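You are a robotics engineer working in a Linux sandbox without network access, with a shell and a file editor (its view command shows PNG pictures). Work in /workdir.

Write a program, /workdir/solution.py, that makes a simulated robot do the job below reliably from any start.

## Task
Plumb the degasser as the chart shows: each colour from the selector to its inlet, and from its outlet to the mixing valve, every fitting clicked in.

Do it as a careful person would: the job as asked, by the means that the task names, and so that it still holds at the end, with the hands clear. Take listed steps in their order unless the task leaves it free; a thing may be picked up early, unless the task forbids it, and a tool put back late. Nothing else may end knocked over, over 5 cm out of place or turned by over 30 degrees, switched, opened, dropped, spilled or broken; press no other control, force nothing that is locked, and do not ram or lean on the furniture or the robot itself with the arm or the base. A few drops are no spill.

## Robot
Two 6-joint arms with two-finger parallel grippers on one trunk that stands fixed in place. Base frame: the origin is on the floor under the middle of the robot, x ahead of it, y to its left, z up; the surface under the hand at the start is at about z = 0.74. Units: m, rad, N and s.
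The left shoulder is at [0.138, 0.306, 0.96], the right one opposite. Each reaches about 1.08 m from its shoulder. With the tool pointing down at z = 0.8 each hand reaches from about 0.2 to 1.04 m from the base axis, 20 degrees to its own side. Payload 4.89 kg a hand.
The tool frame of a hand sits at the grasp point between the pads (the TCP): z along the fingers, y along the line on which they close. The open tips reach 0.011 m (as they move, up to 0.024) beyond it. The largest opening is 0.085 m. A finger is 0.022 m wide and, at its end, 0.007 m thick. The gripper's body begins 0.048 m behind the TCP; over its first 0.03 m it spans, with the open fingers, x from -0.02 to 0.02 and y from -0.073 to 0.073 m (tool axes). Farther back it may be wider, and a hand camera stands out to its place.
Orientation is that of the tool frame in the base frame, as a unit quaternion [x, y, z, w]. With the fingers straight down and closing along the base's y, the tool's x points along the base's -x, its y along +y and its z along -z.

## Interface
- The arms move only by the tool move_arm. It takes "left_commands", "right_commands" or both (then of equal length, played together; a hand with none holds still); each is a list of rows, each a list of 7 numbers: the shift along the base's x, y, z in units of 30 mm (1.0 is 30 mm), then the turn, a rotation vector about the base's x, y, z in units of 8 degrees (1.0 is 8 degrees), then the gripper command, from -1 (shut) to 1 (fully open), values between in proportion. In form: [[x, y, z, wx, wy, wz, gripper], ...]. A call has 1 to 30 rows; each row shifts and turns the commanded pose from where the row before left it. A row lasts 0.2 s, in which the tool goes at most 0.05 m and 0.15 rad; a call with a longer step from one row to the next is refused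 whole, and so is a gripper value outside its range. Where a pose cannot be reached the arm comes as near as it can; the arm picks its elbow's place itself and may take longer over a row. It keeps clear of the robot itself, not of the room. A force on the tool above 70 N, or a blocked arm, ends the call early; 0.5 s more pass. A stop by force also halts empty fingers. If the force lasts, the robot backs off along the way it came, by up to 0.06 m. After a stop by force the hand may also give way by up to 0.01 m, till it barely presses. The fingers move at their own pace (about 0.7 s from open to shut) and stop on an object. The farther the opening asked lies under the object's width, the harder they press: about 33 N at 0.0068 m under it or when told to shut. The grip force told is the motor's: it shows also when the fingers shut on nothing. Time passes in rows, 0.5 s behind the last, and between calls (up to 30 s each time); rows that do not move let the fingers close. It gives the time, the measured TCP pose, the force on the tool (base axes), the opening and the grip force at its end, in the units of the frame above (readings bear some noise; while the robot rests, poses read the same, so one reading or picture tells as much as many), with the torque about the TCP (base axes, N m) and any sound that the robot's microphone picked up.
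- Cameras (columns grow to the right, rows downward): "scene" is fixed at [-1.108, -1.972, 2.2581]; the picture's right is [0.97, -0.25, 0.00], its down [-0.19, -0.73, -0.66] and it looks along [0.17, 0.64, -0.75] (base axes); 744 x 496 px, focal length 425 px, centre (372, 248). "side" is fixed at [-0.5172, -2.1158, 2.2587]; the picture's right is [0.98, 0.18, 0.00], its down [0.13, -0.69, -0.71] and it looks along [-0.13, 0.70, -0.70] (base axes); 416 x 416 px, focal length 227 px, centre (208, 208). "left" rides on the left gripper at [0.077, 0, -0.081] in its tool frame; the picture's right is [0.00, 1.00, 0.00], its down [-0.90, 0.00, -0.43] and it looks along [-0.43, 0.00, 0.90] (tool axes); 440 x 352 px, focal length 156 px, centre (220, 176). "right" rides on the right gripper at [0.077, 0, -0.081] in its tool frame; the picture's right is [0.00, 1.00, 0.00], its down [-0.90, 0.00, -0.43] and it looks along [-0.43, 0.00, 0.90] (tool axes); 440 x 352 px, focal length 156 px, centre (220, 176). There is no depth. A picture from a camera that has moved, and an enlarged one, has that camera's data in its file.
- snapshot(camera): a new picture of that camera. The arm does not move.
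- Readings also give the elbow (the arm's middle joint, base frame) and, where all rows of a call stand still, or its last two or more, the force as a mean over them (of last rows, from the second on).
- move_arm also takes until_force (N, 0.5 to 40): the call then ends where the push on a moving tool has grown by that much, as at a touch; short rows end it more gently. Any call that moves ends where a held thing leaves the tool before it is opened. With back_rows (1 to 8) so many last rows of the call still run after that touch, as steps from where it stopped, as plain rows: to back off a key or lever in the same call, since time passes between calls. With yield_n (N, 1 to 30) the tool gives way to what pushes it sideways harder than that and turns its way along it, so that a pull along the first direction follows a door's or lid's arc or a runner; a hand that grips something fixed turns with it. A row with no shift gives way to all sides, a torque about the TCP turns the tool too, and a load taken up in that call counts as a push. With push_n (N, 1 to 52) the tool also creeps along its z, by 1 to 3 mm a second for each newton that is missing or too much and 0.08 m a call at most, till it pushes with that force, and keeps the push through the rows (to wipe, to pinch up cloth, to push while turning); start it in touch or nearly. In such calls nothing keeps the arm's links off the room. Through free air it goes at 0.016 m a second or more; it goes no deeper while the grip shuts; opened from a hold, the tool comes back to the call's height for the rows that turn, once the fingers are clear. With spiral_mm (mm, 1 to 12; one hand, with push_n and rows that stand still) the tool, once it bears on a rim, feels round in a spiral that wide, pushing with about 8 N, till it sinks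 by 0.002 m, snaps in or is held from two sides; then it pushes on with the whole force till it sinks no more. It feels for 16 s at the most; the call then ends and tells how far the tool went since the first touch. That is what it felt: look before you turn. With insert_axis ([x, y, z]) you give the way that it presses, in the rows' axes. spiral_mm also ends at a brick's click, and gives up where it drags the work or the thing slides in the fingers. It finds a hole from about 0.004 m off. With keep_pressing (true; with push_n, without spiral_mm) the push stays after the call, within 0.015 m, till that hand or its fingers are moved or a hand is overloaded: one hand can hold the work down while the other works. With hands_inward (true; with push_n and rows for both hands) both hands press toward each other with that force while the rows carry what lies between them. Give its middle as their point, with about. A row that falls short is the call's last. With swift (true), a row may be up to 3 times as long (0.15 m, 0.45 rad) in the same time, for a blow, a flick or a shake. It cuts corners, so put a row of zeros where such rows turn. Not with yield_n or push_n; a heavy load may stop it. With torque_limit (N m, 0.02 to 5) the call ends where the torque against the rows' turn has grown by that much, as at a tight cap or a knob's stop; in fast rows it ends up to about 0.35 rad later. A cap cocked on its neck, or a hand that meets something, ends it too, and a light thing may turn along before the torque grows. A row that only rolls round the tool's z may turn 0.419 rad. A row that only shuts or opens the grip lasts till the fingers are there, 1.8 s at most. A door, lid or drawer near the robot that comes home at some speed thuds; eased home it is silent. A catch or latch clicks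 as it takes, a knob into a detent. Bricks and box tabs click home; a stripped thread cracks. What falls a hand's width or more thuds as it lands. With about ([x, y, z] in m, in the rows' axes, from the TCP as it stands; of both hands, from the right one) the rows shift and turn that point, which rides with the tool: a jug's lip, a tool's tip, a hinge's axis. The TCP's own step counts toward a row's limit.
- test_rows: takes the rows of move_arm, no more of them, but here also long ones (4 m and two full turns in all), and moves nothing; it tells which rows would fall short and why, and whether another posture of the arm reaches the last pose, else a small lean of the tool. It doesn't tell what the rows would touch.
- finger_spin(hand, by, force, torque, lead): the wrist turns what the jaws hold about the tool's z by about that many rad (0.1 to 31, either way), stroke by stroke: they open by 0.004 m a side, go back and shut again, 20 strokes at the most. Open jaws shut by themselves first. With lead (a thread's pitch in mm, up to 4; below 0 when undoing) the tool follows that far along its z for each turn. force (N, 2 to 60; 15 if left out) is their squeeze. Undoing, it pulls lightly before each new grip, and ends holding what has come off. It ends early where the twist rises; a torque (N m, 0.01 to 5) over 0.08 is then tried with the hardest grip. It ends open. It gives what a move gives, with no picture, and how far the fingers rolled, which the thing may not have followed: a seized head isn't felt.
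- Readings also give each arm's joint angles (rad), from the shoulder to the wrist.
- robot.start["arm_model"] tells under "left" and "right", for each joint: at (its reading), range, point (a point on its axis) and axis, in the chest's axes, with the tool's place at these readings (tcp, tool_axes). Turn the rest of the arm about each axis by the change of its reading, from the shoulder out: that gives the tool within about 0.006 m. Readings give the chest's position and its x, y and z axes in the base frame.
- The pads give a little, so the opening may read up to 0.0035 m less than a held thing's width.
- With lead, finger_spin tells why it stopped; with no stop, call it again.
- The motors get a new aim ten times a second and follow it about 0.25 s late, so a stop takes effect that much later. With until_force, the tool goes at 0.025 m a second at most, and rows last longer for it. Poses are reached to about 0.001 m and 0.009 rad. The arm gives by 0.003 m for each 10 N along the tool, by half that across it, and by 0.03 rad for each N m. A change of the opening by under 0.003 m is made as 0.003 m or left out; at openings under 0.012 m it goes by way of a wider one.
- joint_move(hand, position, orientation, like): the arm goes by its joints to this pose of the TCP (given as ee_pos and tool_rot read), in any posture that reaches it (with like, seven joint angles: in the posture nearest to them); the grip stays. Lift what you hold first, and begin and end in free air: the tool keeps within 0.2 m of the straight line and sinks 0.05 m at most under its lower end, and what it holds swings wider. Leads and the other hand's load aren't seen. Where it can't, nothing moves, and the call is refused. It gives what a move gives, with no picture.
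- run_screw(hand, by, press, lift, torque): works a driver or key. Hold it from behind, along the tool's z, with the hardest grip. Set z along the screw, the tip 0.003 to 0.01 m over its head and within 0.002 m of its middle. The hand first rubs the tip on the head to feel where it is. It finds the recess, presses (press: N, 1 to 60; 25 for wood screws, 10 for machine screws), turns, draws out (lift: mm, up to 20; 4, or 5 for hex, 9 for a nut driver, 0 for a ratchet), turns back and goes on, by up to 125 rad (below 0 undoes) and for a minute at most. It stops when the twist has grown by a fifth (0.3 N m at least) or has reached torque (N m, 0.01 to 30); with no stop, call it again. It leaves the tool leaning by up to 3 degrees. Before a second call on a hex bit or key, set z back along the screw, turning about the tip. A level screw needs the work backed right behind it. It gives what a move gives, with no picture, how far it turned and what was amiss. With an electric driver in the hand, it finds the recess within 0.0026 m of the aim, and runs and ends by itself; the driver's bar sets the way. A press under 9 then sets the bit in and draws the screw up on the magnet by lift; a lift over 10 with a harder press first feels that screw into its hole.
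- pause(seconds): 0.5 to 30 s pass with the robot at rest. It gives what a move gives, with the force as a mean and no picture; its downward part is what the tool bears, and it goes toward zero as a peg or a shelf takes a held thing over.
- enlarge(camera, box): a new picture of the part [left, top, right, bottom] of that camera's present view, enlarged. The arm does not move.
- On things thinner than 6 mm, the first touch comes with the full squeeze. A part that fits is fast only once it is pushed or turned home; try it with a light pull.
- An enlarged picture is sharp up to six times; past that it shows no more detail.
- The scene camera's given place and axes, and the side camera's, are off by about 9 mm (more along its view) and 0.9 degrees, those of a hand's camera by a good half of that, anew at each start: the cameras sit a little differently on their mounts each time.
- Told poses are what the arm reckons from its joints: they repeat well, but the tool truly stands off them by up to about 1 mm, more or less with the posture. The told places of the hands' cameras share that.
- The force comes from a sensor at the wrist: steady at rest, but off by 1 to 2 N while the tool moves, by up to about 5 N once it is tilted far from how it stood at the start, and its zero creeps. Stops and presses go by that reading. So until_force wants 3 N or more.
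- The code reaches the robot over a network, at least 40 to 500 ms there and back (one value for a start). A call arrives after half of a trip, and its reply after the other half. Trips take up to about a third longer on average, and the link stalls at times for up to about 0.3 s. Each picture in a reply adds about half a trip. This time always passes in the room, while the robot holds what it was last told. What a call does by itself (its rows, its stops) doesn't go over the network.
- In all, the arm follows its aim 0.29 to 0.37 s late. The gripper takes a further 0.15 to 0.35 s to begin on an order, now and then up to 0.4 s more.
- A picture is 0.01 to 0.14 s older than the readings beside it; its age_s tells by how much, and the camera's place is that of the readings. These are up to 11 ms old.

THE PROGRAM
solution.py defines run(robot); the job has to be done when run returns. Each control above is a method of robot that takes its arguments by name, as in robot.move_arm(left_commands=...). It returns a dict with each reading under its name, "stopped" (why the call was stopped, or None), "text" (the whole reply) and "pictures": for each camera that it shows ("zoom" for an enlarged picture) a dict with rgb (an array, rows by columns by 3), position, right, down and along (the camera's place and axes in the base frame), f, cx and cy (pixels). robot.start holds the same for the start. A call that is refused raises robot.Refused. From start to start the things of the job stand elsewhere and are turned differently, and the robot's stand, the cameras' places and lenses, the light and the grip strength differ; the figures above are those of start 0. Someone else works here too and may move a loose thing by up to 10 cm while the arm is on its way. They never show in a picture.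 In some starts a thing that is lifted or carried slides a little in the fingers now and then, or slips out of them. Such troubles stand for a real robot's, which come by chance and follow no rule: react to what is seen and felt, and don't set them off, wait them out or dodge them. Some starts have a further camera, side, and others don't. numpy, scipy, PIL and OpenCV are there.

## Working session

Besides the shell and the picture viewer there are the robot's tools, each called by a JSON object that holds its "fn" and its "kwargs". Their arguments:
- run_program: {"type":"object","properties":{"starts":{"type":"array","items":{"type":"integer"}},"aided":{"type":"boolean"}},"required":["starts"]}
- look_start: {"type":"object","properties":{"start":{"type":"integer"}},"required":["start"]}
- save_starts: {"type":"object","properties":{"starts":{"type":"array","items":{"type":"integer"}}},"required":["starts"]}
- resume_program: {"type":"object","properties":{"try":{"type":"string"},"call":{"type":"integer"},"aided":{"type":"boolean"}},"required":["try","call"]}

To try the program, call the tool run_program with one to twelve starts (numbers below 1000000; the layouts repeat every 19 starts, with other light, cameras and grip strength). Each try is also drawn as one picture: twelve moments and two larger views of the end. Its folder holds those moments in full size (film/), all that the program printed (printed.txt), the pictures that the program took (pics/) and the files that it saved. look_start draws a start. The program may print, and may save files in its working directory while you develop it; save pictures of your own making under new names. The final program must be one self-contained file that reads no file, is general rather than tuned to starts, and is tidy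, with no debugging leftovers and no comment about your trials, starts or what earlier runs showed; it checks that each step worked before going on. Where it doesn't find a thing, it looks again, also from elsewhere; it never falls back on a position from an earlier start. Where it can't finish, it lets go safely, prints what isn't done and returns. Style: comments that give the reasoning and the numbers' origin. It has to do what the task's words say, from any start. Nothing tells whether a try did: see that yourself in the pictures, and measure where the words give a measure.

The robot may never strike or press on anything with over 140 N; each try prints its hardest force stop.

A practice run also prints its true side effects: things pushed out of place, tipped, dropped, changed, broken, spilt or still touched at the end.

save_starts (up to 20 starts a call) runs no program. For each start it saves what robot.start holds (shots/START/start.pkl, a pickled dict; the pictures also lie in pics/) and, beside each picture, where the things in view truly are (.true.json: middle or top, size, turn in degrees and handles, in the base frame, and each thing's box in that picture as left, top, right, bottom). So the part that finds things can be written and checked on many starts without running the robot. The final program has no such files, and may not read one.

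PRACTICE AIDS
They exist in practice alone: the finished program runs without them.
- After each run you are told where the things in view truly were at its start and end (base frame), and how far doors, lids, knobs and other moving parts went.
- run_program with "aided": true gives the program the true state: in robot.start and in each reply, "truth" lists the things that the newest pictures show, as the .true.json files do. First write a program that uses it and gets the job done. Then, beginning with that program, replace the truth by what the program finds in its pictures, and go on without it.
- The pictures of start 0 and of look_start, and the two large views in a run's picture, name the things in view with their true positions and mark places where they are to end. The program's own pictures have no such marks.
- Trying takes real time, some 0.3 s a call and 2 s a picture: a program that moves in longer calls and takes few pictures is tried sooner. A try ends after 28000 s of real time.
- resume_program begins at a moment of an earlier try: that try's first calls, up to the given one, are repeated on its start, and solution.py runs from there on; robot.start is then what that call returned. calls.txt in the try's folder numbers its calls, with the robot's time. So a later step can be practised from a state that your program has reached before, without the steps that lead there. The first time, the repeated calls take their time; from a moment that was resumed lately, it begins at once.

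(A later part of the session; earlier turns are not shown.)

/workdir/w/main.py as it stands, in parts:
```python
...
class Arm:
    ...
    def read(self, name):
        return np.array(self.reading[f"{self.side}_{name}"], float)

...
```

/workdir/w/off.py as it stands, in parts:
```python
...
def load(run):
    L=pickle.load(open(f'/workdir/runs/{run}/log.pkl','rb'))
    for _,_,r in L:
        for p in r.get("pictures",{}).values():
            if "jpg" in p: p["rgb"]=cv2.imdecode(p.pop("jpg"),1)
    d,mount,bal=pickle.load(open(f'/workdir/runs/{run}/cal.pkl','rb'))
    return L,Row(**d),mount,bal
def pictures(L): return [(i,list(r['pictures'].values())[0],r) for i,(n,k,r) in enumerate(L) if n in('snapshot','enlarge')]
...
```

```bash
cd /workdir && cat w/dbg.py w/mk.py w/brief.py w/sv.py w/off.py; ls runs; python3 w/mk.py; wc -l solution.py
```

```text
# ======== development only
import pickle, time
class Tap:
    def __init__(s, robot):
        s.r = robot; s.start = robot.start; s.Refused = robot.Refused; s.log = [('start', {}, {k: v for k, v in robot.start.items() if k != 'pictures'})]; s.t0 = time.time()
    def __getattr__(s, name):
        def call(**kw):
            r = getattr(s.r, name)(**kw)
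            s.log.append((name, kw, r))
            if r.get('heard') and 'snap' not in str(r['heard']): note('HEARD', r['heard'], len(s.log) - 1)
            if r.get('stopped') and 'until_force' not in kw: note('STOPPED', r['stopped'], len(s.log) - 1)
            return r
        return call
    def save(s):
        for _, _, r in s.log:
            for p in r.get('pictures', {}).values():
                p['jpg'] = cv2.imencode('.png', p.pop('rgb'))[1]
        pickle.dump(s.log, open('log.pkl', 'wb')); note('real', round(time.time() - s.t0), 'cpu', round(time.process_time()))
def note(*a):
    with open('notes.txt', 'a') as f: print(*a, file=f)
def note_fill(k, v):
    if 0.55 < v < 0.95: note('fill', k, round(float(v), 2))
def mm(v, n=1): return np.round(np.array(v) * 1000, n).tolist()
def deg(a): return round(float(np.degrees(a)), 1)
def keep_calibration(j): pickle.dump((j.row.__dict__, j.arm.mount, j.arm.balance), open('cal.pkl', 'wb'))
def truth(robot, near, row, ref=None):
    T = [t for t in robot.log[-1][2].get('truth', []) if 'fitting' in t['name']]
    if not T: return ''
    t = min(T, key=lambda t: np.linalg.norm(t['centre'] - near))
    if ref is None: return mm(row.local(np.array(t['centre']))), t.get('yaw', 0) - 90, t.get('tilt')
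    d = np.array(t['centre']) - ref.centre
    return mm([d @ heading(ref.yaw), d @ heading(ref.yaw + np.pi / 2), d[2]]), round(t.get('yaw', 0) - 90 - deg(ref.yaw)), t.get('tilt')
def run(robot):
    robot = Tap(robot)
    try:
        j = Job(robot); j.run(); print('all done')
    except Unfinished as e:
        print('UNFINISHED', e)
    finally:
        robot.save()
# usage: mk.py [calrun] [extra.py]  -> solution.py with an inlined calibration for resumed tries
import sys,pickle,numpy as np
s=open('/workdir/w/main.py').read()+open('/workdir/w/dbg.py').read()
if len(sys.argv)>1:
    d,m,b=pickle.load(open(f'/workdir/runs/{sys.argv[1]}/cal.pkl','rb'))
    s+=f"\ndef restore(j):\n    j.row=Row(np.array({d['origin'].tolist()}),{float(d['yaw'])},np.array({d['shifts'].tolist()})); j.arm.mount=np.array({m.tolist()}); j.arm.balance=np.array({b.tolist()}); keep_calibration(j)\n"
    s+=open('/workdir/w/'+sys.argv[2]).read()
open('/workdir/solution.py','w').write(s)
import sys,re
for run in sys.argv[1:]:
    print('#',run)
    blocks=open(f'/workdir/runs/{run}/notes.txt').read().split('== ')[1:]
    for b in blocks:
        ls=b.strip().split('\n')
        if 'snap' in b and not re.search('HEARD|touch|STOPPED',b): continue
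        print(ls[0])
        for l in ls[1:]:
            if l.startswith(('loose','pairing')): continue
            print('   ',re.sub(r'stopped in row.*(asked|tool got)','STOP',l)[:130])
from off import *
# usage: sv.py run [first last]  -> montage of surveys
run=sys.argv[1]
L,row,mount,bal=load(run)
P=pictures(L)
ims=[]
for (i,p,r),(i2,p2,r2) in zip(P,P[1:]):
    if L[i][1].get('box') in ([0,0,250,200],[0,8,250,208]):
        v=[View(q,bal).correct(mount) for q in (p,p2)]
        im=ortho_rgb(v,row,(-0.34,0.05),(-0.42,0.42),0.0013)
        im=np.ascontiguousarray(im[::-1,::-1]); cv2.putText(im,str(i),(5,20),0,0.7,(255,255,255),2)
        ims.append(im)
a,b=(int(sys.argv[2]),int(sys.argv[3])) if len(sys.argv)>2 else (0,99)
ims=ims[a:b]
while len(ims)%3: ims.append(ims[0]*0)
cv2.imwrite('/tmp/a.png',np.vstack([np.hstack(ims[i:i+3]) for i in range(0,len(ims),3)]))
import sys,pickle,numpy as np,cv2,time
sys.path.insert(0,'/workdir/w')
from main import *
def load(run):
    L=pickle.load(open(f'/workdir/runs/{run}/log.pkl','rb'))
    for _,_,r in L:
        for p in r.get("pictures",{}).values():
            if "jpg" in p: p["rgb"]=cv2.imdecode(p.pop("jpg"),1)
    d,mount,bal=pickle.load(open(f'/workdir/runs/{run}/cal.pkl','rb'))
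    return L,Row(**d),mount,bal
def pictures(L): return [(i,list(r['pictures'].values())[0],r) for i,(n,k,r) in enumerate(L) if n in('snapshot','enlarge')]
def ortho_rgb(views,row,ir,lr,cell=0.001,h=BODY_R):
    grid=plane_grid(row.point(0,0,h),row.inward,np.arange(*ir,cell),row.leftward,np.arange(*lr,cell))
    s=[v.sample(grid,v.rgb.astype(np.float32)) for v in views]
    c=sum(x[1].astype(np.float32) for x in s)
    return np.ascontiguousarray((sum(x[0] for x in s)/np.maximum(c,1)[...,None]).astype(np.uint8)[...,::-1])
002_start1
003_start0
004_start0
005_start0
006_start0
008_start0
008_start1
008_start11
008_start12
008_start14
008_start15
008_start16
008_start17
008_start2
008_start4
008_start8
008_start9
009_start0
009_start10
009_start11
009_start12
009_start14
009_start15
009_start17
009_start2
009_start3
009_start5
009_start8
009_start9
010_start0
010_start17
010_start5
010_start9
011_start17
946 solution.py
```

{"fn": "run_program", "kwargs": {"starts": [0,5,9,17], "aided": true}}

```text
start 0: the program ran to its end; ended at 2455 s after 1422 calls; force stops 0; side effects: none; picture: runs/012_start0/film.png
truly, at the start (base frame, m): red tube middle [0.396, 0.298, 0.743]; red fitting middle [0.506, 0.358, 0.747], turned 106.0 degrees; red fitting middle [0.521, 0.307, 0.747], turned 106.0 degrees; yellow tube middle [0.356, 0.162, 0.744]; yellow fitting middle [0.457, 0.236, 0.747], turned 109.0 degrees; yellow fitting middle [0.48, 0.187, 0.747], turned 115.0 degrees; blue tube middle [0.367, 0.476, 0.743]; blue fitting middle [0.492, 0.482, 0.747], turned 80.0 degrees; blue fitting middle [0.483, 0.429, 0.747], turned 80.0 degrees; red tube middle [0.364, -0.163, 0.743]; red fitting middle [0.458, -0.08, 0.747], turned 119.0 degrees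; red fitting middle [0.484, -0.128, 0.747], turned 119.0 degrees; yellow tube middle [0.382, 0.141, 0.743]; yellow fitting middle [0.508, 0.137, 0.747], turned 74.0 degrees; yellow fitting middle [0.493, 0.086, 0.747], turned 79.0 degrees; blue tube middle [0.392, 0.031, 0.743]
truly, at the end (base frame, m): red tube middle [0.452, 0.331, 0.763]; red fitting middle [0.562, 0.432, 0.788], turned 90.0 degrees; red fitting middle [0.562, 0.265, 0.788], turned 90.0 degrees; yellow tube middle [0.453, 0.3, 0.762]; yellow fitting middle [0.561, 0.396, 0.788], turned 90.0 degrees; yellow fitting middle [0.562, 0.189, 0.788], turned 90.0 degrees; blue tube middle [0.459, 0.236, 0.765]; blue fitting middle [0.562, 0.36, 0.788], turned 90.0 degrees; blue fitting middle [0.562, 0.113, 0.788], turned 90.0 degrees; red tube middle [0.458, 0.104, 0.766]; red fitting middle [0.562, 0.227, 0.788], turned 90.0 degrees; red fitting middle [0.562, -0.02, 0.788], turned 90.0 degrees; yellow tube middle [0.413, 0.086, 0.751]; yellow fitting middle [0.562, 0.151, 0.788], turned 90.0 degrees; yellow fitting middle [0.468, -0.054, 0.747], turned 59.0 degrees; blue tube middle [0.448, -0.008, 0.762]
UNFINISHED open ports [10]

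start 5: the program ran to its end; ended at 1728 s after 896 calls; force stops 0; side effects: none; picture: runs/012_start5/film.png
truly, at the start (base frame, m): red tube middle [0.365, 0.239, 0.743]; red fitting middle [0.49, 0.247, 0.747], turned 81.0 degrees; red fitting middle [0.482, 0.194, 0.747], turned 81.0 degrees; yellow tube middle [0.361, 0.128, 0.743]; yellow fitting middle [0.482, 0.159, 0.747], turned 92.0 degrees; yellow fitting middle [0.484, 0.105, 0.747], turned 92.0 degrees; blue tube middle [0.414, 0.41, 0.743]; blue fitting middle [0.537, 0.385, 0.747], turned 66.0 degrees; blue fitting middle [0.515, 0.335, 0.747], turned 66.0 degrees; red tube middle [0.37, -0.156, 0.743]; red fitting middle [0.495, -0.169, 0.747], turned 71.0 degrees; red fitting middle [0.478, -0.221, 0.747], turned 71.0 degrees; yellow tube middle [0.353, 0.031, 0.743]; yellow fitting middle [0.479, 0.059, 0.747], turned 96.0 degrees; yellow fitting middle [0.471, 0.004, 0.747], turned 90.0 degrees; blue tube middle [0.367, -0.05, 0.743]
truly, at the end (base frame, m): red tube middle [0.448, 0.245, 0.762]; red fitting middle [0.562, 0.332, 0.788], turned 90.0 degrees; red fitting middle [0.562, 0.165, 0.788], turned 90.0 degrees; yellow tube middle [0.453, 0.196, 0.762]; yellow fitting middle [0.562, 0.296, 0.788], turned 90.0 degrees; yellow fitting middle [0.562, 0.089, 0.788], turned 90.0 degrees; blue tube middle [0.458, 0.136, 0.766]; blue fitting middle [0.562, 0.26, 0.789], turned 91.0 degrees; blue fitting middle [0.562, 0.013, 0.788], turned 90.0 degrees; red tube middle [0.458, 0.003, 0.765]; red fitting middle [0.562, 0.127, 0.788], turned 91.0 degrees; red fitting middle [0.562, -0.12, 0.788], turned 90.0 degrees; yellow tube middle [0.453, -0.051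, 0.763]; yellow fitting middle [0.562, 0.051, 0.788], turned 90.0 degrees; yellow fitting middle [0.562, -0.156, 0.788], turned 90.0 degrees; blue tube middle [0.448, -0.107, 0.762]
all done

start 9: the program ran to its end; ended at 3020 s after 1415 calls; force stops 0; side effects: none; picture: runs/012_start9/film.png
truly, at the start (base frame, m): red tube middle [0.436, 0.217, 0.744]; red fitting middle [0.531, 0.301, 0.747], turned 118.0 degrees; red fitting middle [0.556, 0.252, 0.747], turned 118.0 degrees; yellow tube middle [0.508, 0.19, 0.743]; yellow fitting middle [0.633, 0.196, 0.747], turned 80.0 degrees; yellow fitting middle [0.624, 0.142, 0.747], turned 80.0 degrees; blue tube middle [0.477, 0.409, 0.743]; blue fitting middle [0.598, 0.44, 0.747], turned 92.0 degrees; blue fitting middle [0.6, 0.386, 0.747], turned 92.0 degrees; red tube middle [0.465, -0.175, 0.743]; red fitting middle [0.578, -0.119, 0.747], turned 104.0 degrees; red fitting middle [0.591, -0.172, 0.747], turned 104.0 degrees; yellow tube middle [0.454, 0.057, 0.743]; yellow fitting middle [0.571, 0.102, 0.747], turned 98.0 degrees; yellow fitting middle [0.579, 0.049, 0.747], turned 98.0 degrees; blue tube middle [0.422, -0.015, 0.743]
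truly, at the end (base frame, m): red tube middle [0.548, 0.297, 0.763]; red fitting middle [0.662, 0.382, 0.788], turned 90.0 degrees; red fitting middle [0.662, 0.215, 0.788], turned 90.0 degrees; yellow tube middle [0.553, 0.244, 0.764]; yellow fitting middle [0.662, 0.346, 0.788], turned 90.0 degrees; yellow fitting middle [0.662, 0.139, 0.789], turned 90.0 degrees; blue tube middle [0.462, 0.417, 0.743]; blue fitting middle [0.598, 0.44, 0.747], turned 92.0 degrees; blue fitting middle [0.569, 0.387, 0.747], turned 96.0 degrees; red tube middle [0.558, 0.053, 0.766]; red fitting middle [0.662, 0.177, 0.788], turned 90.0 degrees; red fitting middle [0.662, -0.07, 0.788], turned 90.0 degrees; yellow tube middle [0.453, 0.004, 0.743]; yellow fitting middle [0.57, 0.086, 0.747], turned 108.0 degrees; yellow fitting middle [0.568, -0.077, 0.747], turned 66.0 degrees; blue tube middle [0.551, -0.054, 0.759]
UNFINISHED open ports [2, 6, 7, 10]

start 17: the program ran to its end; ended at 2143 s after 1097 calls; force stops 0; side effects: none; picture: runs/012_start17/film.png
truly, at the start (base frame, m): red tube middle [0.442, 0.144, 0.743]; red fitting middle [0.528, 0.235, 0.747], turned 120.0 degrees; red fitting middle [0.558, 0.189, 0.747], turned 123.0 degrees; yellow tube middle [0.407, 0.131, 0.744]; yellow fitting middle [0.533, 0.138, 0.747], turned 87.0 degrees; yellow fitting middle [0.523, 0.089, 0.747], turned 81.0 degrees; blue tube middle [0.453, 0.333, 0.743]; blue fitting middle [0.563, 0.394, 0.747], turned 107.0 degrees; blue fitting middle [0.578, 0.343, 0.747], turned 107.0 degrees; red tube middle [0.453, -0.147, 0.743]; red fitting middle [0.576, -0.162, 0.747], turned 75.0 degrees; red fitting middle [0.56, -0.212, 0.747], turned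 72.0 degrees; yellow tube middle [0.403, 0.006, 0.743]; yellow fitting middle [0.522, 0.046, 0.747], turned 96.0 degrees; yellow fitting middle [0.527, -0.007, 0.747], turned 96.0 degrees; blue tube middle [0.427, -0.1, 0.743]
truly, at the end (base frame, m): red tube middle [0.497, 0.25, 0.764]; red fitting middle [0.612, 0.332, 0.788], turned 90.0 degrees; red fitting middle [0.611, 0.165, 0.788], turned 90.0 degrees; yellow tube middle [0.463, 0.223, 0.752]; yellow fitting middle [0.612, 0.296, 0.788], turned 90.0 degrees; yellow fitting middle [0.52, 0.084, 0.747], turned 56.0 degrees; blue tube middle [0.424, 0.349, 0.743]; blue fitting middle [0.561, 0.394, 0.747], turned 105.0 degrees; blue fitting middle [0.521, 0.341, 0.747], turned 115.0 degrees; red tube middle [0.42, -0.13, 0.743]; red fitting middle [0.511, -0.192, 0.747], turned 33.0 degrees; red fitting middle [0.516, -0.22, 0.747], turned 58.0 degrees; yellow tube middle [0.46, -0.011, 0.754]; yellow fitting middle [0.612, 0.051, 0.788], turned 90.0 degrees; yellow fitting middle [0.508, -0.156, 0.748], turned 57.0 degrees; blue tube middle [0.5, -0.096, 0.761]
UNFINISHED open ports [2, 4, 5, 7, 9, 10]
```

```bash
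cd /workdir; for s in 0 5 9 17; do echo "# $s"; grep -E "SETBACK|HEARD|STOPPED|NO STEPS" runs/012_start$s/notes.txt | sed 's/[0-9]*$//' | cut -c1-80 | sort | uniq -c | sort -rn | head; done; head -150 runs/012_start5/notes.txt | cut -c1-150
```

```text
# 0
     30 SETBACK the fitting has slid in the fingers
      2 SETBACK the nose did not find the port
      1 SETBACK stopped in row 17 (left hand): the held thing left the tool; the command
      1 SETBACK stopped in row 14 (left hand): the held thing left the tool; the command
      1 SETBACK stopped in row 11 (left hand): the held thing left the tool; the command
      1 HEARD thud 
# 5
     20 SETBACK the fitting has been moved
     10 SETBACK the fitting has slid in the fingers
      1 SETBACK the nose did not find the port
# 9
     42 SETBACK the fitting has slid in the fingers
      1 SETBACK the nose did not find the port
      1 SETBACK stopped in row 6 (left hand): the held thing left the tool; the commande
# 17
     18 SETBACK the fitting has been moved
     17 SETBACK the fitting has slid in the fingers
      1 SETBACK the nose did not find the port
pairing 0 [200.  25. 200.] [160.0, 160.0, 160.0]
pairing 1 [ 24. 167. 184.] [160.0, 160.0, 160.0]
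pairing 2 [200. 200.  26.] [160.0, 160.0, 160.0]
== port 5 call 19 seated [] 
above [-88.5, 35.0, 7.3] 2.0 0.92   firm
lying [-88.5, 35.0, 7.6] 2.0 0.2 0.92 ([-88.5, 34.6, 7.4], 2.0, 90)
  settled [0.2, 0.2, 0.4]
grip 14.0 30.1 [0.75 0.98 1.63] [-0.1, -0.3, 0.0]
hand 0.82 0.0 ([0.0, -0.2, 0.4], 0, 90)
hand 0.76 0.0 ([0.6, -0.7, 0.7], 0, 90)
slid 2.0
SETBACK the fitting has slid in the fingers
set down [-105.0, 24.0, 7.0] -0.0
== port 6 call 38 seated [] 
above [-93.3, -12.0, 7.3] 5.6 0.92   firm
lying [-93.3, -11.9, 7.7] 5.5 0.4 0.92 ([-93.5, -12.4, 7.4], 6.0, 90)
  settled [-0.1, 0.0, -0.7]
grip 14.0 29.3 [0.91 1.11 1.57] [-0.7, 0.4, 0.6]
hand 0.81 0.0 ([-0.1, -0.0, 0.4], 0, 90)
hand 0.76 0.0 ([0.2, -0.2, 0.7], 1, 90)
slid 1.8
SETBACK the fitting has slid in the fingers
set down [-105.0, -20.0, 7.0] 5.0
== port 5 call 60 seated [] 
above [-104.2, 23.5, 7.3] 4.4 0.92   firm
lying [-104.2, 23.6, 7.6] 4.5 0.3 0.92 ([-103.5, 23.6, 7.4], 4.0, 90)
  settled [0.1, -0.2, 0.2]
grip 14.0 29.3 [0.71 0.68 1.73] [-0.7, 0.6, 0.0]
hand 0.82 0.0 ([0.7, -0.7, 0.4], 0, 90)
hand 0.77 0.0 ([-0.0, -0.2, 0.8], 0, 90)
slid 1.8
SETBACK the fitting has slid in the fingers
set down [-105.0, 19.0, 7.0] 5.0
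== port 6 call 81 seated [] 
above [-101.0, -21.7, 7.3] -12.5 0.92   firm
lying [-101.0, -21.8, 7.9] -12.5 -0.4 0.92 ([-100.4, -22.4, 7.4], -12.0, 90)
  settled [-0.3, 0.2, 0.2]
grip 14.0 29.6 [0.4  0.94 1.49] [-0.4, -0.1, -0.5]
hand 0.81 0.0 ([0.5, 0.5, 0.4], 0, 90)
hand 0.77 0.0 ([-0.5, -0.4, 0.1], 0, 90)
slid 1.5
  settled [0.5, -0.3, 0.1]
probe 0 0 7.0 [-1.4 -0.2  1.4] True
push 6.8 [-6.  -1.7  0.6]  14.0
push 5.1 [-7.4  0.3  1. ]  14.0
push 4.3 [-11.1  -0.1   1.5]  14.0
push 3.3 [-14.8  -0.3   1.8]  14.0
push -0.7 [-9.1 -0.8 -1.6] snap 14.0
eased -0.6 [-2.2 -0.2 -1. ]
eased -0.6 [-1.1 -0.  -0.8]
== port 8 call 114 seated [6] 
above [-84.4, -138.3, 7.0] -16.5 0.93   firm
lying [-84.3, -138.2, 7.2] -16.5 -0.8 0.92 ([-97.4, -74.4, 7.4], -1.0, 90)
  settled [-0.3, -0.2, 0.3]
grip 14.0 29.6 [0.53 0.78 1.34] [0.3, 0.3, -0.1]
hand 0.88 0.0 ([-30.8, 56.9, 0.4], 16, 90)
hand 0.88 0.0 ([-58.0, 21.6, -41.1], -1, 90)
slid 0.2
  settled [-0.2, 0.3, -0.0]
probe 0 0 5.7 [-4.5  1.1  2.3] False
push 4.7 [-8.5  0.8  1.3]  14.0
push 4.2 [-11.7   1.1   2. ]  14.0
push 3.1 [-15.8   0.5   2.6]  14.0
push -0.5 [-8.6 -0.1 -0.3] snap 14.0
eased -0.5 [-5.4 -1.1 -1.2]
eased -0.4 [-1.  -0.6 -2.8]
eased -0.3 [-0.8 -0.1 -0.6]
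== aside 7 call 145 seated [6, 8] 0
above [-58.0, 264.8, 6.8] -24.0 0.91   light
lying [-57.8, 264.9, 7.3] -24.1 -0.9 0.87 ([-57.7, 264.6, 7.4], -24.0, 90)
  settled [-0.3, 0.1, 0.3]
grip 14.0 29.8 [0.41 0.11 1.33] [-0.2, 0.1, 0.0]
set down [-105.0, 271.0, 7.0] -25.0
== port 1 call 162 seated [6, 8] 
above [-92.6, 90.0, 7.3] 20.7 0.91   firm
lying [-92.6, 90.0, 7.5] 20.7 0.7 0.91 ([-92.5, 89.6, 7.4], 21.0, 90)
  settled [-0.7, 0.1, 0.7]
grip 14.0 29.4 [0.27 0.84 1.47] [0.8, -0.5, -0.3]
hand 0.82 0.0 ([-0.5, -0.7, 0.4], -1, 90)
hand 0.78 0.0 ([-0.5, -0.1, 0.3], 0, 90)
slid 1.0
  settled [0.2, -0.0, 0.2]
probe 0 0 6.6 [-1.3  0.8  1.7] True
push 6.1 [-6.4  1.7  1. ]  14.0
push 4.6 [-8.4 -1.1  1.2]  14.0
push 3.5 [-12.6   1.1   2. ]  14.0
push 2.8 [-14.6   0.6   0.7]  14.0
push -1.2 [-9.6 -0.4  1.4] snap 14.0
eased -1.1 [-3.  -0.3 -1.6]
eased -1.1 [-0.5  0.1 -2.9]
eased -1.0 [-0.8  0.3 -0.6]
== port 3 call 197 seated [1, 6, 8] 
above [-90.6, 123.9, 7.0] -8.8 0.94   firm
lying [-90.7, 123.7, 7.5] -8.9 -0.6 0.89 ([-90.5, 123.6, 7.4], -9.0, 90)
  settled [0.1, 0.0, -0.0]
grip 14.0 29.7 [0.56 0.57 1.66] [0.3, 0.4, 0.2]
hand 0.81 0.0 ([0.1, -0.4, 0.4], 0, 90)
hand 0.83 0.0 ([0.5, -0.0, 0.5], 0, 91)
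slid 0.2
  settled [-0.2, -0.0, -0.1]
probe 0 0 6.1 [2.5 0.4 1.8] True
push 6.2 [-2.8 -0.9  0.6]  14.0
push 5.5 [-7.9  0.7  1.3]  14.0
push 4.7 [-11.8   0.6   1.8]  14.0
push 3.6 [-15.5   2.3   2.5]  14.0
push -0.4 [-9.9  0.7 -1.3] snap 14.0
eased -0.3 [-3.9 -0.1 -1.3]
eased -0.2 [-0.8 -0.2 -1.1]
== port 0 call 227 seated [1, 3, 6, 8] 
above [-72.3, 178.8, 7.0] -25.0 0.93   firm
lying [-72.2, 178.9, 8.0] -25.0 -0.9 0.91 ([-71.6, 178.6, 7.4], -25.0, 90)
  settled [-0.1, 0.6, -0.0]
grip 14.0 29.3 [0.83 0.43 2.03] [0.1, -0.4, -0.4]
hand 0.81 0.0 ([0.7, 0.3, 0.5], 0, 90)
hand 0.78 0.0 ([-0.1, 0.3, 0.3], 0, 90)
slid 0.2
  settled [-0.1, 0.2, 0.2]
probe 0 0 5.8 [2.2 0.6 1.1] True
push 6.0 [-2.8 -0.8  0.6]  14.0
push 5.3 [-7.3  0.5  1.6]  14.0
push 4.7 [-10.9   0.2   2.4]  14.0
push 3.5 [-15.3  -0.6   3.3]  14.0
push -0.3 [-8.5  0.7 -1. ] snap 14.0
eased -0.2 [-2.6 -0.7 -2.5]
eased -0.2 [-1.1 -0.3 -0.9]
== aside 4 call 260 seated [0, 1, 3, 6, 8] 11
above [-77.5, -239.4, 6.9] -18.6 0.93   light
lying [-77.4, -239.2, 7.0] -18.6 -0.4 0.9 ([-77.3, -239.4, 7.4], -19.0, 90)
  settled [-0.1, -0.3, -0.0]
grip 14.0 30.0 [0.25 0.42 0.99] [-0.2, 0.1, 0.3]
set down [-163.0, -239.0, 7.0] -20.0
== port 11 call 278 seated [0, 1, 3, 6, 8] 
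above [-98.8, -191.5, 7.0] -22.5 0.92   firm
lying [-98.7, -191.4, 7.7] -22.5 -1.0 0.91 ([-162.3, -238.5, 7.4], -21.0, 90)
  settled [0.2, 0.2, -0.3]
grip 14.0 29.8 [0.55 0.27 1.46] [0.3, -0.2, 0.2]
hand 0.89 0.0 ([-40.7, -67.8, 0.5], 1, 90)
hand 0.89 0.0 ([-61.3, -27.9, -40.5], -6, 90)
slid 0.2
  settled [-0.2, -0.4, 0.1]
probe 0 0 5.7 [-5.6  0.3  1.7] False
push 4.7 [-9.2  0.5  0.8]  14.0
push 4.3 [-12.5   0.7   1. ]  14.0
push 3.5 [-15.5   0.6   1.1]  14.0
push -0.7 [-10.6   0.9  -1.2] snap 14.0
eased -0.6 [-4.  -0.9 -0.4]
eased -0.5 [-0.8 -0.7 -2.4]
eased -0.5 [-0.6  0.4 -0.5]
== port 10 call 308 seated [0, 1, 3, 6, 8, 11] 
above [-96.9, -80.2, 7.3] -50.8 0.91   firm
```

```bash
cd /workdir/w && cat > d6.py <<'E'
from off import *
L,row,mount,bal=load(sys.argv[1])
a,b=int(sys.argv[2]),int(sys.argv[3])
ims=[]
for i,p,r in pictures(L):
    if a<=i<=b:
        im=np.ascontiguousarray(p['rgb'][...,::-1]); im=cv2.resize(im,(440,352)); cv2.putText(im,f"{i} {L[i][1].get('box')}",(5,20),0,0.6,(255,255,255),2); ims.append(im)
while len(ims)%4: ims.append(ims[0]*0)
cv2.imwrite('/tmp/a.png',np.vstack([np.hstack(ims[i:i+4]) for i in range(0,len(ims),4)]))
E
python3 d6.py 012_start5 19 56; grep -n -B3 -A2 "has been moved" ../runs/012_start5/notes.txt | head -40 | cut -c1-150
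```

```text
318-fill 7 0.77
319-fill 7 0.77
320-== port 7 call 656 seated [0, 1, 3, 4, 5, 6, 8, 9, 10, 11] 
321:SETBACK the fitting has been moved
322-fill 7 0.77
323-fill 7 0.77
324-== port 7 call 664 seated [0, 1, 3, 4, 5, 6, 8, 9, 10, 11] 
325:SETBACK the fitting has been moved
326-fill 7 0.77
327-fill 7 0.77
328-== aside 7 call 672 seated [0, 1, 3, 4, 5, 6, 8, 9, 10, 11] 2
329:SETBACK the fitting has been moved
330-fill 7 0.77
331-fill 7 0.77
332-== port 7 call 680 seated [0, 1, 3, 4, 5, 6, 8, 9, 10, 11] 
333:SETBACK the fitting has been moved
334-fill 7 0.85
335-fill 7 0.85
--
375-fill 7 0.77
376-fill 7 0.77
377-== port 7 call 769 seated [0, 1, 2, 3, 4, 5, 6, 8, 9, 10, 11] 
378:SETBACK the fitting has been moved
379-fill 7 0.77
380-fill 7 0.77
381-== port 7 call 777 seated [0, 1, 2, 3, 4, 5, 6, 8, 9, 10, 11] 
382:SETBACK the fitting has been moved
383-fill 7 0.77
384-fill 7 0.77
385-== port 7 call 785 seated [0, 1, 2, 3, 4, 5, 6, 8, 9, 10, 11] 
386:SETBACK the fitting has been moved
387-fill 7 0.77
388-fill 7 0.77
389-== port 7 call 793 seated [0, 1, 2, 3, 4, 5, 6, 8, 9, 10, 11] 
390:SETBACK the fitting has been moved
391-fill 7 0.77
392-fill 7 0.77
393-== port 7 call 801 seated [0, 1, 2, 3, 4, 5, 6, 8, 9, 10, 11] 
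394:SETBACK the fitting has been moved
395-fill 7 0.77
```

View /tmp/a.png

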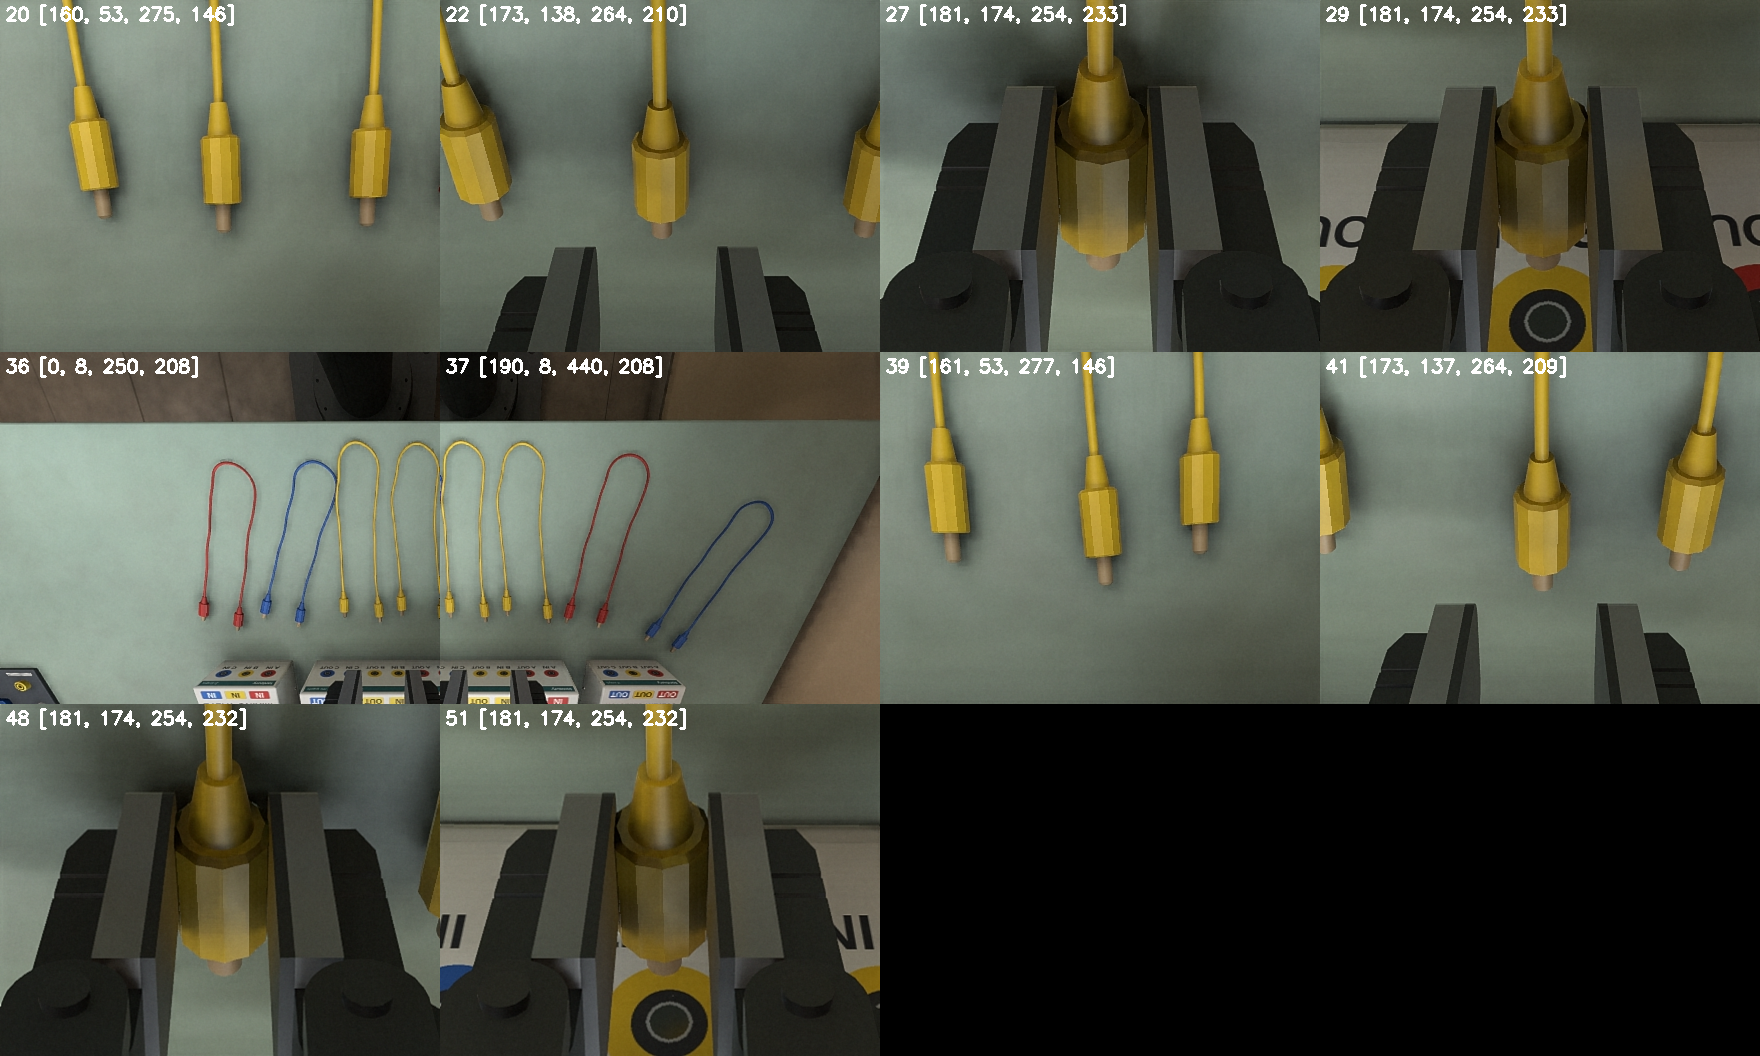

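```bash
cd /workdir/runs && for s in 0 5 9 17; do echo "# $s"; python3 - <<E
import re
blocks=open('012_start$s/notes.txt').read().split('== ')[1:]
for b in blocks:
    hs=re.findall(r'hand .*\(\[(.*)\], (\S+), (\S+)\)',b)
    if len(hs)==2:
        a=[eval(h[0]) for h in hs]
        if max(map(abs,a[0]))<10 and (max(abs(x-y) for x,y in zip(*a))>1.3 or hs[1][2]!='90'): print(b.split('seated')[0],hs,re.findall('slid \S+',b))
    if re.search('did not|left the|HEARD|touch',b): print('   '+b[:1300].replace('\n','\n   '))
E
done | cut -c1-170
```

```text
# 0
   port 5 call 19 seated [] 
   above [-92.6, 16.7, 7.2] 24.9 0.92   firm
   lying [-92.6, 16.7, 7.0] 24.8 -0.0 0.91 ([-93.3, 16.5, 6.1], 25.0, 90)
     settled [0.1, -0.0, 0.0]
   grip 14.0 33.0 [0.75 0.04 0.11] [-0.2, 0.9, -0.3]
   hand 0.72 0.0 ([-1.2, 0.4, -0.9], 0, 90)
   SETBACK stopped in row 11 (left hand): the held thing left the tool; the commanded pose is now the
   
   port 10 call 902 seated [0, 1, 3, 5, 6, 8, 11] 
   above [-99.0, -217.4, 7.2] -41.9 0.93   firm
   lying [-99.0, -217.4, 7.3] -41.8 -0.7 0.92 ([-100.0, -217.5, 6.1], -42.0, 90)
     settled [-1.0, 0.4, -0.7]
   grip 14.0 32.7 [-0.92  1.23  1.04] [1.2, -0.6, 0.8]
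   hand 0.86 0.0 ([0.2, -0.4, -0.9], 0, 90)
   HEARD thud 913
   SETBACK stopped in row 17 (left hand): the held thing left the tool; the commanded pose is now the
   
   port 4 call 1083 seated [0, 1, 2, 3, 5, 6, 7, 8, 11] 
   above [-118.1, -264.0, 6.8] 24.1 0.92   firm
   lying [-118.2, -263.9, 7.1] 24.0 -1.3 0.89 ([-119.0, -264.5, 6.1], 24.0, 90)
     settled [-0.2, 0.2, -0.3]
   grip 14.0 33.1 [-0.34  0.44  0.43] [0.3, 0.1, -0.1]
   hand 0.68 0.0 ([-1.0, 0.1, -0.9], 0, 90)
   SETBACK stopped in row 14 (left hand): the held thing left the tool; the commanded pose is now the
   
port 9 call 1134  [('-0.2, -0.4, -0.9', '0', '89'), ('-0.2, 0.6, -0.4', '0', '89')] ['slid 0.8']
   port 9 call 1134 seated [0, 1, 2, 3, 4, 5, 6, 7, 8, 11] 
   above [-110.8, -285.7, 6.8] -62.5 0.92   firm
   lying [-110.9, -285.7, 7.9] -62.5 -2.0 0.9 ([-110.9, -286.5, 6.1], -62.0, 90)
     settled [-0.3, 0.4, 0.6]
   grip 13.6 32.9 [-1.75  0.91  0.96] [0.5, -0.1, -0.2]
   hand 0.87 0.0 ([-0.2, -0.4, -0.9], 0, 89)
   hand 0.75 0.0 ([-0.2, 0.6, -0.4], 0, 89)
   slid 0.8
     settled [0.3, 0.3, 0.5]
   probe 0 0 9.8 [-1.1  0.8  1.9] True
   probe 0 2 8.2 [-4.8  3.1  1.2] False
   probe 0 -2 10.1 [-1.4  1.   0.7] True
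   probe 2 0 9.3 [-0.6 -0.4  0.6] True
   probe -2 0 9.5 [-1.4  0.8  0.3] True
   probe 0 4 9.0 [-0.9  1.2  0.3] True
   SETBACK the nose did not find the port
   set down [-105.0, -167.0, 7.0] -25.9
   
port 9 call 1181  [('-0.2, 0.1, 0.1', '-1', '86'), ('-0.2, 0.6, 0.1', '-1', '86')] ['slid 0.8']
   port 9 call 1181 seated [0, 1, 2, 3, 4, 5, 6, 7, 8, 11] 
   above [-103.9, -167.9, 6.9] -30.1 0.92   firm
   lying [-104.1, -168.1, 7.8] -30.1 -5.8 0.88 ([-105.1, -168.5, 7.1], -31.0, 86)
     settled [0.2, 0.2, -0.5]
   grip 13.6 33.2 [-0.85  0.99  0.97] [0.2, 0.4, 0.5]
   hand 0.77 0.0 ([-0.2, 0.1, 0.1], -1, 86)
   hand 0.73 0.0 ([-0.2, 0.6, 0.1], -1, 86)
   slid 0.8
     settled [0.1, 0.1, 0.1]
   probe 0 0 9.5 [-1.3 -0.1  1. ] True
   probe 0 2 8.7 [-1.7  0.5  2.6] True
   probe 0 -2 9.7 [-1.1  1.1  0.7] True
   probe 2 0 9.6 [-1.6  1.4  0.3] True
   probe -2 0 9.1 [-2.7  1.   2.5] True
   probe 0 4 8.9 [-1.6 -0.1  0.4] True
   SETBACK the nose did not find the port
   set down [-105.0, -170.0, 7.0] -25.9
   
port 9 call 1226  [('-0.5, 0.4, 0.1', '-1', '86'), ('-0.9, -0.1, 0.1', '-1', '86')] ['slid 1.0']
# 5
port 3 call 197  [('0.1, -0.4, 0.4', '0', '90'), ('0.5, -0.0, 0.5', '0', '91')] ['slid 0.2']
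port 4 call 537  [('0.5, -0.5, 0.4', '1', '90'), ('1.1, -0.3, 0.4', '0', '89')] ['slid 1.5']
port 7 call 619  [('-0.0, 0.6, 0.4', '0', '90'), ('0.8, -0.8, 0.8', '0', '90')] ['slid 0.0']
   port 2 call 688 seated [0, 1, 3, 4, 5, 6, 7, 8, 9, 10, 11] 
   above [-108.3, 293.3, 6.8] 65.4 0.92   firm
   lying [-108.2, 293.3, 7.3] 65.4 -0.8 0.9 ([-107.7, 293.6, 7.4], 65.0, 90)
     settled [-0.1, -0.3, 0.1]
   grip 13.6 30.0 [-0.17  0.64 -0.61] [0.6, 0.3, -0.1]
   hand 0.81 0.0 ([-0.5, -0.3, 0.4], 0, 90)
   hand 0.86 0.0 ([-0.4, 0.3, 0.4], 0, 90)
   slid 0.2
     settled [-0.0, 0.0, 0.6]
   probe 0 0 8.4 [-0.7  0.   1.1] True
   probe 0 2 9.6 [-1.   3.4  0.8] True
   probe 0 -2 9.5 [0.2 0.4 0.4] True
   probe 2 0 8.5 [-0.5 -0.6  1.8] True
   probe -2 0 9.5 [-0.6  0.3  0.7] True
   probe 0 4 9.5 [-0.3  0.5  0.2] True
   SETBACK the nose did not find the port
   set down [-105.0, 170.0, 7.0] 25.7
   fill 7 0.77
   fill 7 0.77
   
port 2 call 734  [('-0.1, -0.1, 1.4', '1', '86'), ('-0.3, 0.5, 1.2', '1', '86')] ['slid -0.8']
# 9
port 5 call 19  [('0.8, -0.7, -0.5', '0', '90'), ('0.4, -1.1, -0.4', '0', '94')] ['slid 2.3', 'slid in']
port 5 call 180  [('0.7, -0.2, -0.5', '-1', '90'), ('0.1, -0.6, -0.1', '0', '91')] ['slid 4.0', 'slid in']
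   port 11 call 465 seated [0, 1, 3, 8] 
   above [-120.7, -167.6, 6.9] -12.3 0.92   firm
   lying [-120.7, -167.7, 7.2] -12.2 -1.6 0.9 ([-91.5, -76.4, 6.5], -9.0, 90)
     settled [-0.3, -0.0, -0.4]
   grip 13.7 36.1 [-0.84  0.54  0.32] [0.3, 0.1, 0.2]
   hand 0.78 0.0 ([9.4, 95.3, -0.5], 3, 90)
   hand 0.78 0.0 ([-42.2, -26.2, -43.6], 14, 90)
   slid -0.8
     settled [-0.2, 0.6, -0.3]
   probe 0 0 9.5 [-0.7  1.5  0.3] True
   probe 0 2 8.8 [-1.6 -2.3 -0.2] True
   probe 0 -2 9.4 [-1.1  0.9  0.2] True
   probe 2 0 9.6 [-0.9  0.9 -0.3] True
   probe -2 0 8.0 [-1.2  0.7  0.3] True
   probe 0 4 9.1 [-1.2  1.1 -0.8] True
   SETBACK the nose did not find the port
   set down [-105.0, -228.0, 7.0] -9.9
   
port 10 call 611  [('-0.3, -1.1, -0.4', '1', '90'), ('-0.3, -1.2, -1.0', '0', '91')] ['slid 4.0', 'slid in']
port 10 call 889  [('0.1, -0.7, -0.5', '0', '90'), ('-1.4, -1.4, -0.6', '0', '90')] ['slid 2.3', 'slid in']
   port 6 call 1238 seated [0, 1, 3, 4, 5, 8, 9, 11] 
   above [-104.1, -24.6, 7.3] 15.1 0.92   firm
   lying [-104.1, -24.6, 7.2] 15.1 -0.3 0.91 ([-103.4, -24.3, 6.5], 15.0, 90)
     settled [0.5, 0.5, -0.5]
   grip 13.9 35.9 [-0.71  0.59  0.04] [0.1, -0.2, 0.6]
   hand 0.77 0.0 ([0.5, -0.6, -0.5], 0, 90)
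   SETBACK stopped in row 6 (left hand): the held thing left the tool; the commanded pose is now the 
   
port 10 call 1354  [('0.1, -0.6, -0.5', '-1', '90'), ('-0.7, -0.8, -0.3', '0', '92')] ['slid 2.8', 'slid in']
port 6 call 1376  [('-0.1, -0.3, -0.4', '0', '90'), ('0.7, -1.0, -0.4', '0', '91')] ['slid 3.8', 'slid in']
# 17
port 10 call 191  [('-0.8, -0.6, -0.1', '0', '90'), ('-0.7, 0.0, -0.3', '0', '93')] ['slid 2.8', 'slid in']
   port 1 call 321 seated [3, 6, 8] 
   above [-105.4, 214.0, 7.2] 37.7 0.92   firm
   lying [-105.4, 214.0, 7.0] 37.6 0.2 0.9 ([-106.4, 214.0, 6.9], 38.0, 90)
     settled [0.4, 0.3, -0.3]
   grip 14.0 32.8 [-0.28  0.45 -0.49] [-0.6, -0.3, -0.2]
   hand 0.84 0.0 ([0.0, -0.2, -0.1], 0, 90)
   hand 0.7 0.0 ([-0.2, 0.3, -0.4], 0, 90)
   slid 0.8
     settled [0.2, -0.6, -0.3]
   probe 0 0 9.5 [-0.7  0.2 -1.1] True
   probe 0 2 9.8 [-1.   0.9 -1.2] True
   probe 0 -2 9.8 [-0.9  0.8 -1.1] True
   probe 2 0 9.7 [-1.2  0.7 -0.8] True
   probe -2 0 9.3 [-1.5 -2.2 -0.9] True
   probe 0 4 9.8 [-1.3  0.8 -1.2] True
   SETBACK the nose did not find the port
   set down [-105.0, 217.0, 7.0] 25.8
   <stdin>:7: SyntaxWarning: invalid escape sequence '\S'
<stdin>:7: SyntaxWarning: invalid escape sequence '\S'
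<stdin>:7: SyntaxWarning: invalid escape sequence '\S'
<stdin>:7: SyntaxWarning: invalid escape sequence '\S'
```

```bash
cd /workdir/w && cat > d7.py <<'E'
from off import *
L,row,mount,bal=load(sys.argv[1])
a,b,port=map(int,sys.argv[2:5])
seat=row.seat(port).centre
print('seat',seat.round(4),np.degrees(row.yaw))
for i in range(a,b):
    n,k,r=L[i]
    T=[t for t in r.get('truth',[]) if 'fitting' in t['name']]
    t=min(T,key=lambda t:np.linalg.norm(t['centre']-np.array(r['left_ee_pos']))) if T and 'left_ee_pos' in r else None
    print(i,n,len(k.get('left_commands',[])),k.get('until_force'),np.round(r.get('left_ee_pos',0),4),r.get('left_ft_force'),r.get('left_grip_width'),t and (np.round((np.array(t['centre'])-seat)*1000,1).tolist(),t.get('yaw'),t.get('tilt')),(r.get('stopped') or '')[:70])
E
python3 d7.py 012_start17 328 356 1; python3 d6.py 012_start17 321 340
```

```text
seat [0.6124 0.2959 0.7881] -0.0010593321813577648
328 move_arm 2 None [0.5077 0.2761 0.7792] [-0.1, 0.4, -1.0] 0.0206 ([-95.4, -11.9, -41.1], 128.0, 90) 
329 move_arm 6 4 [0.5102 0.278  0.7668] [-0.2, 0.4, -0.6] 0.0206 ([-95.4, -11.9, -41.1], 128.0, 90) 
330 move_arm 3 None [0.5101 0.278  0.7667] [-0.1, 0.4, -0.5] 0.014 ([-94.4, -11.9, -41.1], 128.0, 90) 
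331 enlarge 0 None 0 None None None 
332 move_arm 30 5 [0.5727 0.293  0.8232] [-0.4, 0.9, -0.5] 0.014 ([-30.4, -2.9, 14.9], 91.0, 90) 
333 move_arm 4 5 [0.5753 0.2925 0.809 ] [-0.5, 0.6, -0.8] 0.014 ([-27.4, -2.9, 0.9], 91.0, 90) 
334 enlarge 0 None 0 None None None 
335 move_arm 4 None [0.5895 0.2927 0.8089] [-0.7, 0.9, -1.1] 0.014 ([-13.4, -2.9, 0.9], 91.0, 90) 
336 move_arm 2 None [0.589  0.2952 0.8078] [-0.6, 0.6, -1.1] 0.014 ([-14.4, -0.9, -0.1], 91.0, 90) 
337 move_arm 2 None [0.5881 0.2954 0.8079] [-0.3, 0.7, -1.5] 0.014 ([-15.4, -0.9, -0.1], 91.0, 90) 
338 move_arm 2 None [0.5883 0.2964 0.808 ] [-0.3, 0.7, -0.8] 0.014 ([-15.4, 0.1, -0.1], 91.0, 90) 
339 move_arm 3 None [0.5883 0.2964 0.808 ] [-0.2, 0.6, -0.9] 0.014 ([-15.4, 0.1, -0.1], 91.0, 90) 
340 move_arm 1 None [0.5883 0.2964 0.808 ] [-0.2, 0.6, -1.1] 0.014 ([-15.4, 0.1, -0.1], 91.0, 90) 
341 move_arm 9 7 [0.593  0.2958 0.8075] [-0.7, 0.2, -1.1] 0.014 ([-10.4, 0.1, -0.1], 91.0, 91) stopped in row 6 (left hand): the force on the tool changed by as much
342 move_arm 2 None [0.588  0.2995 0.8066] [0.0, 0.7, -1.6] 0.014 ([-15.4, 4.1, -1.1], 91.0, 91) 
343 move_arm 1 None [0.588  0.2993 0.8086] [0.0, 0.7, -1.7] 0.014 ([-15.4, 3.1, 0.9], 91.0, 91) 
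344 move_arm 9 7 [0.5927 0.2996 0.8082] [-1.0, 0.9, -1.2] 0.014 ([-10.4, 4.1, -0.1], 91.0, 91) stopped in row 7 (left hand): the force on the tool changed by as much
345 move_arm 2 None [0.5881 0.2995 0.8092] [-0.1, 0.8, -1.4] 0.014 ([-15.4, 3.1, 0.9], 91.0, 91) 
346 move_arm 2 None [0.5879 0.2995 0.8054] [-0.2, 0.5, -0.8] 0.014 ([-15.4, 3.1, -3.1], 91.0, 91) 
347 move_arm 9 7 [0.5927 0.2991 0.8045] [-0.9, 0.8, -1.1] 0.014 ([-10.4, 3.1, -3.1], 91.0, 90) stopped in row 7 (left hand): the force on the tool changed by as much
348 move_arm 2 None [0.5881 0.2989 0.8049] [0.0, 0.8, -0.9] 0.014 ([-15.4, 3.1, -3.1], 91.0, 91) 
349 move_arm 1 None [0.5882 0.3009 0.8069] [-0.5, 0.4, -1.2] 0.014 ([-14.4, 5.1, -1.1], 91.0, 91) 
350 move_arm 9 7 [0.5928 0.301  0.8064] [-1.2, 0.7, -0.8] 0.014 ([-10.4, 5.1, -2.1], 91.0, 91) stopped in row 7 (left hand): the force on the tool changed by as much
351 move_arm 2 None [0.5883 0.3017 0.807 ] [0.2, 0.8, -1.0] 0.014 ([-14.4, 6.1, -1.1], 91.0, 91) 
352 move_arm 2 None [0.5877 0.2976 0.807 ] [-0.5, 1.1, -0.9] 0.014 ([-15.4, 2.1, -1.1], 91.0, 91) 
353 move_arm 9 7 [0.5932 0.2963 0.8066] [-1.5, -2.2, -0.9] 0.014 ([-10.4, 0.1, -1.1], 90.0, 93) stopped in row 7 (left hand): the force on the tool changed by as much
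354 move_arm 2 None [0.588  0.2979 0.807 ] [0.0, 0.8, -1.4] 0.014 ([-15.4, 2.1, -1.1], 90.0, 93) 
355 move_arm 2 None [0.588  0.3002 0.8108] [0.1, 0.9, -1.5] 0.014 ([-15.4, 4.1, 2.9], 90.0, 93) 
```

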